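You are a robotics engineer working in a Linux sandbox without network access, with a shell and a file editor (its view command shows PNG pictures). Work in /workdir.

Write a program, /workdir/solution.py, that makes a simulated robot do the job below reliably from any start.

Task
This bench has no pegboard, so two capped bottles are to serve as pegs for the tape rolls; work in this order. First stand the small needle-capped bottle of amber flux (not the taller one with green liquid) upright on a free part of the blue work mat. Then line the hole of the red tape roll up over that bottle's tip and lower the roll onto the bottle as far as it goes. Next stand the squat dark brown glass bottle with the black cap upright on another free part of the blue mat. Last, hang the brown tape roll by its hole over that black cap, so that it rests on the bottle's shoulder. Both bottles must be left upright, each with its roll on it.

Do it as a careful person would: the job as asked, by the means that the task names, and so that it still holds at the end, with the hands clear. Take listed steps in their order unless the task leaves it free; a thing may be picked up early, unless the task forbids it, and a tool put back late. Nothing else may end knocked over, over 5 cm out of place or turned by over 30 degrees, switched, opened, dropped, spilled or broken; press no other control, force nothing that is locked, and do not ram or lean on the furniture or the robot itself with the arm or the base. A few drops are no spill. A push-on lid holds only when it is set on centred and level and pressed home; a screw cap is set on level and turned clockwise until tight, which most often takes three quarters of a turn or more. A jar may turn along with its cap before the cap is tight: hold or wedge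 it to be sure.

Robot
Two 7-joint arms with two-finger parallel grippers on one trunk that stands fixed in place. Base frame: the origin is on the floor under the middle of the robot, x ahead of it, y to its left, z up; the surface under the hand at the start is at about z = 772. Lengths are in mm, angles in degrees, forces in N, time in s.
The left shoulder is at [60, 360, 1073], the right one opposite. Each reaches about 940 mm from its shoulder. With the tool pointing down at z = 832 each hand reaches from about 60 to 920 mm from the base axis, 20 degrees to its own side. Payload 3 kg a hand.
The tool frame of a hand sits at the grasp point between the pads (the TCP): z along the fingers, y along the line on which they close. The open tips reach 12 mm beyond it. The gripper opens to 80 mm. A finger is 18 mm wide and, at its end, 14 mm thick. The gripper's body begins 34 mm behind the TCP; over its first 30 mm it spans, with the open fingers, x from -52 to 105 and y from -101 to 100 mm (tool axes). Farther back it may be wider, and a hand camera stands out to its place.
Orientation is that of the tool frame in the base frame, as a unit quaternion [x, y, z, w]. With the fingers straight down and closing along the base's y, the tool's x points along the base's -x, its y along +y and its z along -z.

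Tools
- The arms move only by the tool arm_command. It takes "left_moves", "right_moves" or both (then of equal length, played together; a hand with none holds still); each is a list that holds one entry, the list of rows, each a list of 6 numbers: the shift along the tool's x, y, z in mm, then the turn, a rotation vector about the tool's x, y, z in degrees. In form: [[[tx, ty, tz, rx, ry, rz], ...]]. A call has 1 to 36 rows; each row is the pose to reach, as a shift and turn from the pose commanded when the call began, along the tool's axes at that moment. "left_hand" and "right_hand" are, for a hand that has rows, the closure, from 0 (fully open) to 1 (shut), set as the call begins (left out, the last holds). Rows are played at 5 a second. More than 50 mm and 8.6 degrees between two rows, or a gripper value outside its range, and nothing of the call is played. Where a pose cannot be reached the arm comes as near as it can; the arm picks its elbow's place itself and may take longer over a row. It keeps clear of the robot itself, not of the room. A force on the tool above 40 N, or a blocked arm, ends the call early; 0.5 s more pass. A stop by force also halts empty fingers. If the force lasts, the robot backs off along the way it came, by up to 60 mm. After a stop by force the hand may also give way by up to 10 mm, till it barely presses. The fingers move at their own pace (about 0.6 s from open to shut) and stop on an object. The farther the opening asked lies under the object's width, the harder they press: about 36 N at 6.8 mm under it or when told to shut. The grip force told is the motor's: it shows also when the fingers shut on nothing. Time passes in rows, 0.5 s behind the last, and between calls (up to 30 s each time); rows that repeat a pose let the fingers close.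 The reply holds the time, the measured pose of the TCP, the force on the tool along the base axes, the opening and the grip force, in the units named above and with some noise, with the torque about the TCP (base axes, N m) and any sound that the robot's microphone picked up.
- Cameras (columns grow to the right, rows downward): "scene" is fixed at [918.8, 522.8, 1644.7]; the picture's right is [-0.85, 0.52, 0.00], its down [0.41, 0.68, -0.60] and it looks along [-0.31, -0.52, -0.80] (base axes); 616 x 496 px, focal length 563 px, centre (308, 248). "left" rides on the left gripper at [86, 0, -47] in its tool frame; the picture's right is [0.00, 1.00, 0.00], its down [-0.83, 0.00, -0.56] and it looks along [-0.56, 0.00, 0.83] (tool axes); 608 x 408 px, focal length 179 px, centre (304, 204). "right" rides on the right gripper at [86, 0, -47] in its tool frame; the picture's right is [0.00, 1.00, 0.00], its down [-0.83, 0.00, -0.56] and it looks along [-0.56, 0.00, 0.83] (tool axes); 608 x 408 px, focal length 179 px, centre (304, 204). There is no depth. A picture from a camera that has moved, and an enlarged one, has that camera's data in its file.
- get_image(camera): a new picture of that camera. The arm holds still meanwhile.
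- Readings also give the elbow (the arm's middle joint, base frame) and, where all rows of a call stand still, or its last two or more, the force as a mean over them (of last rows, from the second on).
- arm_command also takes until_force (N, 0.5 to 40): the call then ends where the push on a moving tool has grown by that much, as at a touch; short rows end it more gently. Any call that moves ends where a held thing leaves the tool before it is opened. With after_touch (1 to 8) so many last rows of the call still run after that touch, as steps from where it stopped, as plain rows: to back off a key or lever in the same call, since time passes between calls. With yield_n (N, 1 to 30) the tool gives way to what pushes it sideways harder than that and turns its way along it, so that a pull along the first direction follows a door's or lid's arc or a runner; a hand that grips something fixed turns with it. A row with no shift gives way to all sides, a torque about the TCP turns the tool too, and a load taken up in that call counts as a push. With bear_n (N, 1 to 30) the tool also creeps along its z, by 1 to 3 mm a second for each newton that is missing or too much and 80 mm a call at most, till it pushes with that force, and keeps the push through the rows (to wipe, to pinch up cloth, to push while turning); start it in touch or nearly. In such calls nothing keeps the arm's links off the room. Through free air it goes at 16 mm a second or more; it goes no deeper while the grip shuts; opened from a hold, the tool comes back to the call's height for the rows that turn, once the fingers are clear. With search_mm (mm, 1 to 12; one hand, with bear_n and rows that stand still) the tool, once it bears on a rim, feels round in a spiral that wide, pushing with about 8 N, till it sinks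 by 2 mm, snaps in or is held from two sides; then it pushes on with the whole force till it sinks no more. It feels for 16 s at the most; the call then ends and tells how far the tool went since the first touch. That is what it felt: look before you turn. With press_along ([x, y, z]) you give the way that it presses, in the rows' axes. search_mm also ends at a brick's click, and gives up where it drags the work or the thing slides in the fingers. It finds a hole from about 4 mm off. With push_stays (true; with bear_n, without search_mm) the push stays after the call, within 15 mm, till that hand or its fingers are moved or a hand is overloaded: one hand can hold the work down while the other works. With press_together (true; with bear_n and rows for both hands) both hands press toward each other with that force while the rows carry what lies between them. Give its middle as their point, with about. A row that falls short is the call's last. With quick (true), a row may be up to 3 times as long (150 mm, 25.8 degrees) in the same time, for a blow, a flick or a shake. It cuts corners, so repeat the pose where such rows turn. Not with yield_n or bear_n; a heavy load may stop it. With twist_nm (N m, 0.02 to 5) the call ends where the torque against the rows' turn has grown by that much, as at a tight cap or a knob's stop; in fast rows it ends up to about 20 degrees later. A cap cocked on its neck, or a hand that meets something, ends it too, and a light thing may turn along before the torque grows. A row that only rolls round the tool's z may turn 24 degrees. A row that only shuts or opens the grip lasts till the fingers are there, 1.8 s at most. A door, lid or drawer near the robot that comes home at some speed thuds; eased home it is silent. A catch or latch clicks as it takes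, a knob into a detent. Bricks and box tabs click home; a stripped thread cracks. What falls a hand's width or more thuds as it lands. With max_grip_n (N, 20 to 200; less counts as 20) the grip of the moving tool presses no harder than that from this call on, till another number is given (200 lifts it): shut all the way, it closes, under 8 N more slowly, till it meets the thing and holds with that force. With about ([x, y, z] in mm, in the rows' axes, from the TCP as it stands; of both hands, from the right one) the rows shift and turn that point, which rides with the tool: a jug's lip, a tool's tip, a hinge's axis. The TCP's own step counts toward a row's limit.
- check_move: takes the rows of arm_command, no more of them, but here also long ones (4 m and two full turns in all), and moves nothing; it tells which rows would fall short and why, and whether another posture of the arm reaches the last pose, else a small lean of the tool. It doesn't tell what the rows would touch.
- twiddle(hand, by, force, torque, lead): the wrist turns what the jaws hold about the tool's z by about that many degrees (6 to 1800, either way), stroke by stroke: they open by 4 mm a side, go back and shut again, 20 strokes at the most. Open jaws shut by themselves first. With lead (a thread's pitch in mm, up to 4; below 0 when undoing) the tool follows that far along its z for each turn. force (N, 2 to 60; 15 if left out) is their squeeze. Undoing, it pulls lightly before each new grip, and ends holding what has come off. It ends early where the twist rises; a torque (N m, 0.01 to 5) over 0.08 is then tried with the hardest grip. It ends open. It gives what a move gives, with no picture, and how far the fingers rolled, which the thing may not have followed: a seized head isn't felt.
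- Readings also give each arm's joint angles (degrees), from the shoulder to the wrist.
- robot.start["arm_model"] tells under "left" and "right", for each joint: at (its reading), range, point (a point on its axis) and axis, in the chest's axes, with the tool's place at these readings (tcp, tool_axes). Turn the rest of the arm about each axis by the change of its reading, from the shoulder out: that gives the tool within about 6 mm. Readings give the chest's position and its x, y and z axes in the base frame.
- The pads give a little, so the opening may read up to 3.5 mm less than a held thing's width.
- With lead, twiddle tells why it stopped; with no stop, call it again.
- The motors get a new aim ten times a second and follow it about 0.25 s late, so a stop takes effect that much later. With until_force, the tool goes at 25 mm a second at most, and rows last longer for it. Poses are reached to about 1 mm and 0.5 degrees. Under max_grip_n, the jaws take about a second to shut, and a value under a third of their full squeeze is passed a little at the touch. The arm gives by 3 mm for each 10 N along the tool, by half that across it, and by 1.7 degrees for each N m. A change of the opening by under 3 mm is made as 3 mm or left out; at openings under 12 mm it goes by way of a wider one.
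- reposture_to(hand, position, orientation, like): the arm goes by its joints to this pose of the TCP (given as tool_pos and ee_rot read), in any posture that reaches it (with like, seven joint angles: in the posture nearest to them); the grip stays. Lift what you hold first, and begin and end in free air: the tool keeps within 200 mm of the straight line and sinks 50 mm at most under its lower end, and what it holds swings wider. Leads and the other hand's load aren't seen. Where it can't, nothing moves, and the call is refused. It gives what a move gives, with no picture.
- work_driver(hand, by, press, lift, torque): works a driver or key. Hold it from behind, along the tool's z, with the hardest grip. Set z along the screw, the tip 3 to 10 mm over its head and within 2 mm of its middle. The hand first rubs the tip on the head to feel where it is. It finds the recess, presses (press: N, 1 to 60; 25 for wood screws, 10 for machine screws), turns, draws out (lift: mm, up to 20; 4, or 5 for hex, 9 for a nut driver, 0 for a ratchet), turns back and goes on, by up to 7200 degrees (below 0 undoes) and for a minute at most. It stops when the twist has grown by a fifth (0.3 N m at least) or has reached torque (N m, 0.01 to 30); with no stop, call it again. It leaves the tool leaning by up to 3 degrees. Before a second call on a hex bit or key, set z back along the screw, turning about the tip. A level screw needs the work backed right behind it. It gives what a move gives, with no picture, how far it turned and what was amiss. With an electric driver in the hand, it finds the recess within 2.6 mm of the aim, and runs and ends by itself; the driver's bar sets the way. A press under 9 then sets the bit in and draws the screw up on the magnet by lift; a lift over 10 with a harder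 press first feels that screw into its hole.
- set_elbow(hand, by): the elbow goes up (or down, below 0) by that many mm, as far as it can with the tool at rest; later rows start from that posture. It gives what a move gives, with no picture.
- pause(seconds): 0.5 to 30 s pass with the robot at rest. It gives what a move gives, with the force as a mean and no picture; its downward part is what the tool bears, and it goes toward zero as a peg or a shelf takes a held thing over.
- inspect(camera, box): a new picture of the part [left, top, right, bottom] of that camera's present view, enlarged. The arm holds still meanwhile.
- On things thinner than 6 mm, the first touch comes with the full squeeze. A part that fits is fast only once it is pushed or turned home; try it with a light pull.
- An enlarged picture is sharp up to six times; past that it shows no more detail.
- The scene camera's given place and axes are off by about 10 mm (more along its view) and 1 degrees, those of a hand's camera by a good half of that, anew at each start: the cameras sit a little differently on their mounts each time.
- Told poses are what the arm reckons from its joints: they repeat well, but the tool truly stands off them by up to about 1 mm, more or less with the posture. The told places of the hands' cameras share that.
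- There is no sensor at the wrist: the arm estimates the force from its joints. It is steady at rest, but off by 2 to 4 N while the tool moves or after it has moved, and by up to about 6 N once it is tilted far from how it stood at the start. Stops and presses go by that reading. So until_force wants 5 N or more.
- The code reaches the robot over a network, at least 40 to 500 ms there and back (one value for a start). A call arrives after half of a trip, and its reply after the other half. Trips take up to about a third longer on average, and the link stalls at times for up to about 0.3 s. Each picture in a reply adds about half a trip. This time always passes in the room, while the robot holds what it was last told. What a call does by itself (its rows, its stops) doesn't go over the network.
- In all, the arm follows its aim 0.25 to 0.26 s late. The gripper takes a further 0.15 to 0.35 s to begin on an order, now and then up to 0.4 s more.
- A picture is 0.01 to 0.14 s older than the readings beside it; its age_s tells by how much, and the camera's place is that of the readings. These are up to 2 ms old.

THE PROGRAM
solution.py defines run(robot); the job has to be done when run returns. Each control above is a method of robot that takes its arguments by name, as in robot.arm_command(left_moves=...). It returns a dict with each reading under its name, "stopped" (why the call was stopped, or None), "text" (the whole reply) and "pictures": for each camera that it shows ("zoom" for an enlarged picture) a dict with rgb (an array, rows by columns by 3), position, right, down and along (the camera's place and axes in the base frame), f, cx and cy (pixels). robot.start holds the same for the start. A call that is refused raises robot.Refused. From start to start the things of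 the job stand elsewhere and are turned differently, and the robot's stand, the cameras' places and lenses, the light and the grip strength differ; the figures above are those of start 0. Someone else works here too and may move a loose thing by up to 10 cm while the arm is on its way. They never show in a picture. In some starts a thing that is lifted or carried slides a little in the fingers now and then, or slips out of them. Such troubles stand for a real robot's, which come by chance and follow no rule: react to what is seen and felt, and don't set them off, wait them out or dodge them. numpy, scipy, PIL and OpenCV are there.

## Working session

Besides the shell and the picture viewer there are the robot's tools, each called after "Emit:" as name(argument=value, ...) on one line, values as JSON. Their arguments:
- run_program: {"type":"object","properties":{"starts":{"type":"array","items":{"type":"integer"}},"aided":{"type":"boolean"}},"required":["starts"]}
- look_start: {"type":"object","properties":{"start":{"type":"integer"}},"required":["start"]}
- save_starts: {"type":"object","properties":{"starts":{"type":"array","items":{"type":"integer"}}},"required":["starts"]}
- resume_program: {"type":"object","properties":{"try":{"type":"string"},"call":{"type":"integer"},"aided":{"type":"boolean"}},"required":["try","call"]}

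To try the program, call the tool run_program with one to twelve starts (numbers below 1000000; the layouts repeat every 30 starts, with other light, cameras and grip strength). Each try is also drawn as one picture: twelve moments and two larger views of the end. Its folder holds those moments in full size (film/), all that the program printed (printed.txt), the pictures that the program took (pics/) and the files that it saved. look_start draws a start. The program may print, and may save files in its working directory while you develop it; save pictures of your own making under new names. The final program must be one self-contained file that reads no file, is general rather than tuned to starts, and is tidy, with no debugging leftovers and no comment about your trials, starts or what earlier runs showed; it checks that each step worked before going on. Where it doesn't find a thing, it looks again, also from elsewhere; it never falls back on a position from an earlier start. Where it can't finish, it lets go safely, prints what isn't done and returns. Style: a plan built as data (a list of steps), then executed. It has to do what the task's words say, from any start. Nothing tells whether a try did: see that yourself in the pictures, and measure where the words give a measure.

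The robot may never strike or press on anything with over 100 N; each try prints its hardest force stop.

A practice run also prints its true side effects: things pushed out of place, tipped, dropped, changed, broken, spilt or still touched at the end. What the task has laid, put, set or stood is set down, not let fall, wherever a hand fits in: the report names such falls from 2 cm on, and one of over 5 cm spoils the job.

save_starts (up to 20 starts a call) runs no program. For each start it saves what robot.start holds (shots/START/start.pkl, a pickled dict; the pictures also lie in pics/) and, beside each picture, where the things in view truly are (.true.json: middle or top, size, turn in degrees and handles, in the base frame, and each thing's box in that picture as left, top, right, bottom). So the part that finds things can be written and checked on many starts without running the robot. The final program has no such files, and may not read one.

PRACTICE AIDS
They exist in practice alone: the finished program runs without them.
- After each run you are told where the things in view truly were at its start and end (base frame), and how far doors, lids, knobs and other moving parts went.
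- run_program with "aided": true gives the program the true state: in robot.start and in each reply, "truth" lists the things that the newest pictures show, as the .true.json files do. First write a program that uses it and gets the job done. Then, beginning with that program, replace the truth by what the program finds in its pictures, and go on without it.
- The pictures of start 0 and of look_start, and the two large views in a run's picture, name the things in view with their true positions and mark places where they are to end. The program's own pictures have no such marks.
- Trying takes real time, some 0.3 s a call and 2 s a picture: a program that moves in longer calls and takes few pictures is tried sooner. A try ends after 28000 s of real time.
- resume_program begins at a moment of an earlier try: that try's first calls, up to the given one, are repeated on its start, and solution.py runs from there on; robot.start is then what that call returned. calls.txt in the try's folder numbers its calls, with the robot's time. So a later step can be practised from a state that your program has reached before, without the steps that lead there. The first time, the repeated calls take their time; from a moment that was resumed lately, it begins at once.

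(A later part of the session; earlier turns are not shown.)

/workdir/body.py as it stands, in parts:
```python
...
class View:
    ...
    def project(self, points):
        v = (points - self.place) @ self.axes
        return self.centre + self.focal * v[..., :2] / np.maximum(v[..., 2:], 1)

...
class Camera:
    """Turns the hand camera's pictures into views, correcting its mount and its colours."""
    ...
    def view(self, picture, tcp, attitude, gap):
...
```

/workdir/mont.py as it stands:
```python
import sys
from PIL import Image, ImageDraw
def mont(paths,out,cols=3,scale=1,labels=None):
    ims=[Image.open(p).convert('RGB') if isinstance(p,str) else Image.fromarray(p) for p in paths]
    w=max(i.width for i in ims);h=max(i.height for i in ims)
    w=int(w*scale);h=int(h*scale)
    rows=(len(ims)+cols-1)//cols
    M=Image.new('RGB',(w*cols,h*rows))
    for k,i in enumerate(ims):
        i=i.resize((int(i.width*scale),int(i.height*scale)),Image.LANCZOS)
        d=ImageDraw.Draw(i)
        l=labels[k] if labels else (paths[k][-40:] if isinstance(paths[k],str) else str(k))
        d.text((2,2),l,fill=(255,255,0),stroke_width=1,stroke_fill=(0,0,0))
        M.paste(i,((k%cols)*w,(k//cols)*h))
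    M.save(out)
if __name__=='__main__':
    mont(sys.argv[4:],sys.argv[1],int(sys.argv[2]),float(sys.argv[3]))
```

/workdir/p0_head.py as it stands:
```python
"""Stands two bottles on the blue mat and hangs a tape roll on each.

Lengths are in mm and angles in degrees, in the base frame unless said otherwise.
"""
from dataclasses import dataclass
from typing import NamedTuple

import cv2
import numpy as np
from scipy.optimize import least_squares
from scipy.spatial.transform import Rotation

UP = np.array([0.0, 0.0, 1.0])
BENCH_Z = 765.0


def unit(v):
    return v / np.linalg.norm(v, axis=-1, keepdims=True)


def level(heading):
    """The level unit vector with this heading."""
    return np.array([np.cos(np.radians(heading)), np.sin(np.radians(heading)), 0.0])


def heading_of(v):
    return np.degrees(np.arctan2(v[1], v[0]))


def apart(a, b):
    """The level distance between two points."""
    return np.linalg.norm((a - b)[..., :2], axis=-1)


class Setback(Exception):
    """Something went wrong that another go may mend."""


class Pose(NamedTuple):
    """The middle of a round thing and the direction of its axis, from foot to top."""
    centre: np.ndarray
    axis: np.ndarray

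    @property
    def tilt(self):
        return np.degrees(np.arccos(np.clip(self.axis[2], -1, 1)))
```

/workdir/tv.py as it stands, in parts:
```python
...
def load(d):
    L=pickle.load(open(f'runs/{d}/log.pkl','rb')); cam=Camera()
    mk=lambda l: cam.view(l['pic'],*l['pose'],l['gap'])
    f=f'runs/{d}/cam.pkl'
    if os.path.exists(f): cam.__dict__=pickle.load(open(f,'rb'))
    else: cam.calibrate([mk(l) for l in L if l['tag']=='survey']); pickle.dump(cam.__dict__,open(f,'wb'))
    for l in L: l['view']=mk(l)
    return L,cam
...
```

```bash
cd /workdir && grep -v "^   " runs/010_start1/dbg.txt | cut -c1-150 | awk 'NR<=75'
```

```text
18 [4] h-30 l35 survey flux bottle [878.7   9.4 789.5]
18 [4] h-30 l35 survey red roll [476.  154.7 774. ]
18 [4] h-30 l35 survey brown bottle [ 410.7 -100.   780. ]
18 [4] h-30 l35 survey brown roll [308.   74.7 777. ]
18 [4] h-30 l35 survey green bottle [862.6 133.3 805. ]
18 [4] h-30 l35 step stand the flux bottle on the mat
52 [5] h24 l45 fit flux bottle [882.2  11.4 785.9] tilt 0.3 sup 0.74 like 0.85 err [ 0.2  1.4 -0.1] ttilt 0
55 [6] h24 l45 fit flux bottle [882.   10.7 785.5] tilt 0.7 sup 0.74 like 0.84 err [ 0.   0.7 -0.5] ttilt 0
58 [7] h24 l45 fit flux bottle [881.8  10.8 784.5] tilt 0.3 sup 0.71 like 0.70 err [-0.2  0.8 -1.5] ttilt 0
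68 [8] h-32 l45 fit flux bottle [592.3 179.2 841.2] tilt 0.6 sup 0.60 like 0.44 err [ 0.3  0.2 -1.8] ttilt 1
68 [8] h-32 l45 fit flux bottle [592.3 179.2 841.2] tilt 0.5 sup 0.62 like 0.44 err [ 0.3  0.2 -1.8] ttilt 1
68 [8] h-32 l45 fit flux bottle [586.6 182.2 844.3] tilt 25.5 sup 0.27 like 0.27 err [-5.4  3.2  1.3] ttilt 1
68 [8] h-32 l45 fit flux bottle [592.3 179.2 840.9] tilt 0.6 sup 0.62 like 0.44 err [ 0.3  0.2 -2.1] ttilt 1
72 [10] h-32 l44 fit flux bottle [615.8 164.  799.2] tilt 0.1 sup 0.60 like 0.54 err [-0.2  0.  -1.8] ttilt 0
78 [11] h-32 l44 fit flux bottle [617.2 165.  785.4] tilt 0.3 sup 0.79 like 0.84 err [ 0.2  1.  -1.6] ttilt 0
78 [11] h-32 l44 step hang the red roll on the flux bottle
84 [12] h-24 l35 fit red roll [475.7 156.7 769.3] tilt 0.5 sup 0.93 like 0.95 err [-0.3  0.7  0.3] ttilt 0
86 [13] h-24 l35 fit red roll [476.2 156.5 769.4] tilt 0.2 sup 0.96 like 0.97 err [0.2 0.5 0.4] ttilt 0
90 [14] h-24 l35 fit red roll [476.5 156.4 768.9] tilt 0.4 sup 0.96 like 0.85 err [ 0.5  0.4 -0.1] ttilt 0
98 [15] h-17 l35 fit red roll [574.1 177.3 858.9] tilt 0.5 sup 0.87 like 0.65 err [ 0.1  0.3 -0.1] ttilt 0
98 [16] h-17 l35 fit flux bottle [617.3 165.1 785.2] tilt 0.2 sup 0.80 like 0.89 err [ 0.3  1.1 -1.8] ttilt 0
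98 [16] h-17 l35 aside [-1.  -0.1  0. ]
100 [17] h-17 l35 fit red roll [615.6 165.  858.4] tilt 0.1 sup 0.85 like 0.68 err [-0.4  1.   0.4] ttilt 0
106 [17] h-17 l35 thread 1.2 0 True [-3.1 -0.1 32.4]
112 [17] h-17 l35 thread 2.2 0 True [-4.   0.1 32.3]
118 [17] h-17 l35 thread 1.5 15 True [-3.8 -0.3 33.9]
124 [17] h-17 l35 thread 1.5 -15 True [-3.3  0.8 32.2]
130 [17] h-17 l35 thread 0.3 0 True [-2.7 -0.  32.9]
132 [17] h-17 l35 down [-2.1  0.1 48.7]
136 [18] h-17 l35 fit red roll [604.6 154.  818.8] tilt 0.3 sup 0.06 like 0.00 err [-11.4  -8.   46.8] ttilt 0
136 [19] h-17 l35 fit red roll [615.2 161.  801. ] tilt 0.8 sup 0.22 like 0.29 err [-0.8 -1.  29. ] ttilt 0
136 [21] h-17 l35 fit red roll [616.1 162.4 772.4] tilt 0.1 sup 0.92 like 0.97 err [0.1 0.4 0.4] ttilt 0
136 [21] h-17 l35 step stand the brown bottle on the mat
143 [22] h-68 l15 fit brown bottle [410.  -99.9 773.6] tilt 0.1 sup 0.82 like 0.60 err [-0.   0.1 -1.4] ttilt 0
145 [23] h-68 l15 fit brown bottle [410.2 -99.7 773.3] tilt 0.7 sup 0.83 like 0.62 err [ 0.2  0.3 -1.7] ttilt 0
148 [24] h-68 l15 fit brown bottle [ 410.  -100.   773.9] tilt 1.2 sup 0.75 like 0.64 err [-0.   0.  -1.1] ttilt 0
157 [25] h-55 l14 fit brown bottle [558.5  82.  828.3] tilt 0.4 sup 0.74 like 0.30 err [ 0.5 -0.  -1.7] ttilt 1
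157 [25] h-55 l14 fit brown bottle [558.5  82.  828.3] tilt 0.4 sup 0.74 like 0.30 err [ 0.5 -0.  -1.7] ttilt 1
157 [25] h-55 l14 fit brown bottle [556.1  85.7 831.9] tilt 28.5 sup 0.32 like 0.41 err [-1.9  3.7  1.9] ttilt 1
157 [25] h-55 l14 fit brown bottle [555.1  87.  833.2] tilt 38.7 sup 0.29 like 0.40 err [-2.9  5.   3.2] ttilt 1
162 [26] h-55 l14 fit brown bottle [558.4  82.3 776.2] tilt 0.4 sup 0.78 like 0.45 err [ 0.4  0.3 -1.8] ttilt 0
162 [26] h-55 l14 step stand the brown bottle on the mat
166 [27] h12 l15 fit brown bottle [558.3  82.6 776.2] tilt 0.2 sup 0.85 like 0.45 err [ 0.3  0.6 -1.8] ttilt 0
167 [28] h12 l15 fit brown bottle [558.1  82.6 776.5] tilt 0.7 sup 0.84 like 0.37 err [ 0.1  0.6 -1.5] ttilt 0
171 [29] h12 l15 fit brown bottle [558.1  82.5 776.8] tilt 0.8 sup 0.81 like 0.27 err [ 0.1  0.5 -1.2] ttilt 0
179 [30] h-25 l14 fit brown bottle [533.8  53.7 806.4] tilt 0.5 sup 0.72 like 0.70 err [-0.2  0.7 -1.6] ttilt 1
182 [32] h-25 l14 fit brown bottle [598.9  24.7 789.7] tilt 0.1 sup 0.71 like 0.35 err [-0.1  0.7 -1.3] ttilt 1
189 [33] h-25 l14 fit brown bottle [600.6  26.  782.5] tilt 4.2 sup 0.49 like 0.82 err [ 1.6 -1.   2.5] ttilt 11
189 [33] h-25 l14 step hang the brown roll on the brown bottle
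194 [34] h-15 l20 fit brown roll [305.8  78.8 770. ] tilt 0.1 sup 0.95 like 0.96 err [-0.2  0.8 -2. ] ttilt 0
196 [35] h-15 l20 fit brown roll [305.9  78.8 770.6] tilt 0.2 sup 0.85 like 0.94 err [-0.1  0.8 -1.4] ttilt 0
200 [36] h-15 l20 fit brown roll [305.6  78.7 771.6] tilt 0.3 sup 0.72 like 0.66 err [-0.4  0.7 -0.4] ttilt 0
208 [37] h-39 l20 fit brown roll [550.4  66.4 825.7] tilt 0.2 sup 0.86 like 0.19 err [-0.6  0.4 -1.3] ttilt 0
208 [37] h-39 l20 fit brown roll [550.4  66.4 825.6] tilt 0.2 sup 0.86 like 0.19 err [-0.6  0.4 -1.4] ttilt 0
208 [37] h-39 l20 fit brown roll [550.4  66.4 825.6] tilt 0.2 sup 0.86 like 0.19 err [-0.6  0.4 -1.4] ttilt 0
208 [37] h-39 l20 fit brown roll [550.4  66.4 825.7] tilt 0.2 sup 0.86 like 0.19 err [-0.6  0.4 -1.3] ttilt 0
208 [38] h-39 l20 fit brown bottle [599.4  27.  778.6] tilt 8.8 sup 0.70 like 0.91 err [ 0.4  0.  -1.4] ttilt 11
214 [39] h-39 l20 fit brown roll [548.5  66.6 772.8] tilt 6.7 sup 0.96 like 0.47 err [-0.5  0.6 -2.2] ttilt 7
214 [39] h-39 l20 step stand the brown bottle on the mat
216 [40] h-54 l15 fit brown bottle [599.1  26.6 778.5] tilt 11.3 sup 0.82 like 0.93 err [ 0.1 -0.4 -1.5] ttilt 11
218 [41] h-54 l15 fit brown bottle [599.   27.  778.6] tilt 11.9 sup 0.82 like 0.91 err [-0.  -0.  -1.4] ttilt 11
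221 [42] h-54 l15 fit brown bottle [599.6  26.4 779.5] tilt 11.7 sup 0.73 like 0.66 err [ 0.6 -0.6 -0.5] ttilt 11
232 [43] h65 l5 fit brown bottle [558.2 206.3 840.8] tilt 6.1 sup 0.66 like 0.37 err [-0.8  0.3 -1.2] ttilt 6
232 [43] h65 l5 fit brown bottle [558.2 206.3 840.8] tilt 6.1 sup 0.66 like 0.37 err [-0.8  0.3 -1.2] ttilt 6
232 [43] h65 l5 fit brown bottle [558.3 206.7 841.2] tilt 8.2 sup 0.50 like 0.36 err [-0.7  0.7 -0.8] ttilt 6
232 [43] h65 l5 fit brown bottle [559.2 207.7 842.5] tilt 13.2 sup 0.39 like 0.33 err [0.2 1.7 0.5] ttilt 6
237 [44] h65 l5 fit brown bottle [559.4 205.6 776.1] tilt 0.5 sup 0.82 like 0.45 err [-0.6  0.6 -1.9] ttilt 0
```

```bash
cd /workdir && cat tv.py && python3 - <<'E'
import pickle
L=pickle.load(open('runs/009_start7/log.pkl','rb'))
for i,e in enumerate(L): print(i,e['tag'],e['pose'][0].round(),{k:(v['centre'],v['tilt'],v['yaw']) for k,v in e['truth'].items() if k in('flux','primer')})
E
nproc
```

```text
import pickle, time, os
exec(open('p0_head.py').read()+open('p1_vision.py').read())
from mont import mont
np.set_printoptions(precision=2,suppress=True,linewidth=200)
TH=dict(flux=FLUX,red=RED_ROLL,primer=PRIMER,brown=BROWN_ROLL)
def load(d):
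    L=pickle.load(open(f'runs/{d}/log.pkl','rb')); cam=Camera()
    mk=lambda l: cam.view(l['pic'],*l['pose'],l['gap'])
    f=f'runs/{d}/cam.pkl'
    if os.path.exists(f): cam.__dict__=pickle.load(open(f,'rb'))
    else: cam.calibrate([mk(l) for l in L if l['tag']=='survey']); pickle.dump(cam.__dict__,open(f,'wb'))
    for l in L: l['view']=mk(l)
    return L,cam
def show(v,items=(),half=None):
    im=np.clip(v.rgb*200*(0.75+0.25*v.clear[...,None]),0,255).astype(np.uint8)
    for th,pose in items:
        for u in v.project(edges(th,pose,v)[0]): cv2.circle(im,tuple(np.round(u*16).astype(int)),12,(0,255,0),-1,shift=4)
    return im
def true(l,n): return np.array(l['truth'][n]['centre'],float)
0 survey [ 480.  -60. 1050.] {'flux': ([882.0, -40.0, 786.0], 0, -115.0), 'primer': ([410.0, -150.0, 775.0], 0, -90.0)}
1 survey [ 560.   -0. 1021.] {'flux': ([882.0, -40.0, 786.0], 0, -115.0), 'primer': ([410.0, -150.0, 775.0], 0, -90.0)}
2 survey [ 600.  120. 1001.] {'flux': ([882.0, -40.0, 786.0], 0, -115.0), 'primer': ([410.0, -150.0, 775.0], 0, -90.0)}
3 survey [560.  59. 951.] {'flux': ([882.0, -40.0, 786.0], 0, -115.0), 'primer': ([410.0, -150.0, 775.0], 0, -90.0)}
4 survey [ 450.   80. 1001.] {'flux': ([882.0, -40.0, 786.0], 0, -115.0), 'primer': ([410.0, -150.0, 775.0], 0, -90.0)}
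5 flux view [839. -52. 864.] {'flux': ([612.0, 211.0, 787.0], 0, -154.0), 'primer': ([410.0, -150.0, 775.0], 0, -90.0)}
6 flux view z [839. -52. 864.] {'flux': ([612.0, 211.0, 787.0], 0, -154.0), 'primer': ([410.0, -150.0, 775.0], 0, -90.0)}
7 flux view [567. 249. 829.] {'flux': ([612.0, 211.0, 787.0], 0, -154.0), 'primer': ([410.0, -150.0, 775.0], 0, -90.0)}
8 flux view z [567. 249. 829.] {'flux': ([612.0, 211.0, 787.0], 0, -154.0), 'primer': ([410.0, -150.0, 775.0], 0, -90.0)}
9 flux view [569. 222. 934.] {'flux': ([612.0, 211.0, 787.0], 0, -154.0), 'primer': ([410.0, -150.0, 775.0], 0, -90.0)}
10 flux view z [569. 222. 934.] {'flux': ([612.0, 211.0, 787.0], 0, -154.0), 'primer': ([410.0, -150.0, 775.0], 0, -90.0)}
11 flux tilted [609. 210. 854.] {'flux': ([591.0, 215.0, 835.0], 54, -140.0), 'primer': ([410.0, -150.0, 775.0], 0, -90.0)}
12 flux dropped [610. 207. 904.] {'flux': ([602.0, 207.0, 773.0], 91, -102.0), 'primer': ([410.0, -150.0, 775.0], 0, -90.0)}
13 flux view [559. 194. 862.] {'flux': ([602.0, 207.0, 773.0], 91, -102.0), 'primer': ([410.0, -150.0, 775.0], 0, -90.0)}
14 flux view z [559. 194. 862.] {'flux': ([602.0, 207.0, 773.0], 91, -102.0), 'primer': ([410.0, -150.0, 775.0], 0, -90.0)}
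15 flux view [527. 272. 830.] {'flux': ([602.0, 207.0, 773.0], 91, -102.0), 'primer': ([410.0, -150.0, 775.0], 0, -90.0)}
16 flux view z [527. 272. 830.] {'flux': ([602.0, 207.0, 773.0], 91, -102.0), 'primer': ([410.0, -150.0, 775.0], 0, -90.0)}
17 flux view [559. 218. 934.] {'flux': ([602.0, 207.0, 773.0], 91, -102.0), 'primer': ([410.0, -150.0, 775.0], 0, -90.0)}
18 flux view z [559. 218. 934.] {'flux': ([602.0, 207.0, 773.0], 91, -102.0), 'primer': ([410.0, -150.0, 775.0], 0, -90.0)}
19 primer tilted [610.  79. 870.] {'flux': ([602.0, 207.0, 773.0], 91, -102.0), 'primer': ([608.0, 80.0, 869.0], 53, -54.0)}
20 primer dropped [610.  80. 880.] {'flux': ([602.0, 207.0, 773.0], 91, -102.0), 'primer': ([620.0, 74.0, 777.0], 98, -137.0)}
21 primer view [575.  68. 863.] {'flux': ([602.0, 207.0, 773.0], 91, -102.0), 'primer': ([620.0, 74.0, 777.0], 98, -137.0)}
22 primer view z [575.  68. 863.] {'flux': ([602.0, 207.0, 773.0], 91, -102.0), 'primer': ([620.0, 74.0, 777.0], 98, -137.0)}
23 primer view [551. 160. 822.] {'flux': ([602.0, 207.0, 773.0], 91, -102.0), 'primer': ([620.0, 74.0, 777.0], 98, -137.0)}
24 primer view z [551. 160. 822.] {'flux': ([602.0, 207.0, 773.0], 91, -102.0), 'primer': ([620.0, 74.0, 777.0], 98, -137.0)}
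25 primer view [578.  90. 933.] {'flux': ([602.0, 207.0, 773.0], 91, -102.0), 'primer': ([620.0, 74.0, 777.0], 98, -137.0)}
26 primer view z [578.  90. 933.] {'flux': ([602.0, 207.0, 773.0], 91, -102.0), 'primer': ([620.0, 74.0, 777.0], 98, -137.0)}
27 after [ 520.   -0. 1000.] {'flux': ([602.0, 207.0, 773.0], 91, -102.0), 'primer': ([620.0, 74.0, 777.0], 98, -137.0)}
2
```

```bash
cd /workdir && cat > tb.py <<'E'
exec(open('body.py').read())
import pickle
L=pickle.load(open('runs/010_start1/log.pkl','rb')); cam=Camera(); cam.__dict__=L[6]['cam']
views=[cam.view(*l['shot']) for l in L[:5]]
X,Y=np.meshgrid(np.arange(900,500,-0.7),np.arange(480,-80,-0.7),indexing='ij'); cells=np.stack([X,Y,763+0*X],-1)
out=[]
for v in views[1:4]:
    p=v.project(cells); rgb=cv2.remap(v.rgb,p.astype(np.float32),None,cv2.INTER_CUBIC)*cv2.remap(v.clear,p.astype(np.float32),None,cv2.INTER_LINEAR)[...,None]
    im=np.clip(rgb*220,0,255).astype(np.uint8)
    for x in range(500,901,50): cv2.putText(im,str(x),(0,int((900-x)/.7)),0,.4,(255,255,0))
    for y in range(-50,481,50): cv2.putText(im,'|'+str(y),(int((480-y)/.7),565),0,.4,(255,255,0))
    out.append(im)
from mont import mont
mont(out[:1]+out[2:],'v/a.png',2,1)
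E
python3 tb.py
```

```text
(no output)
```

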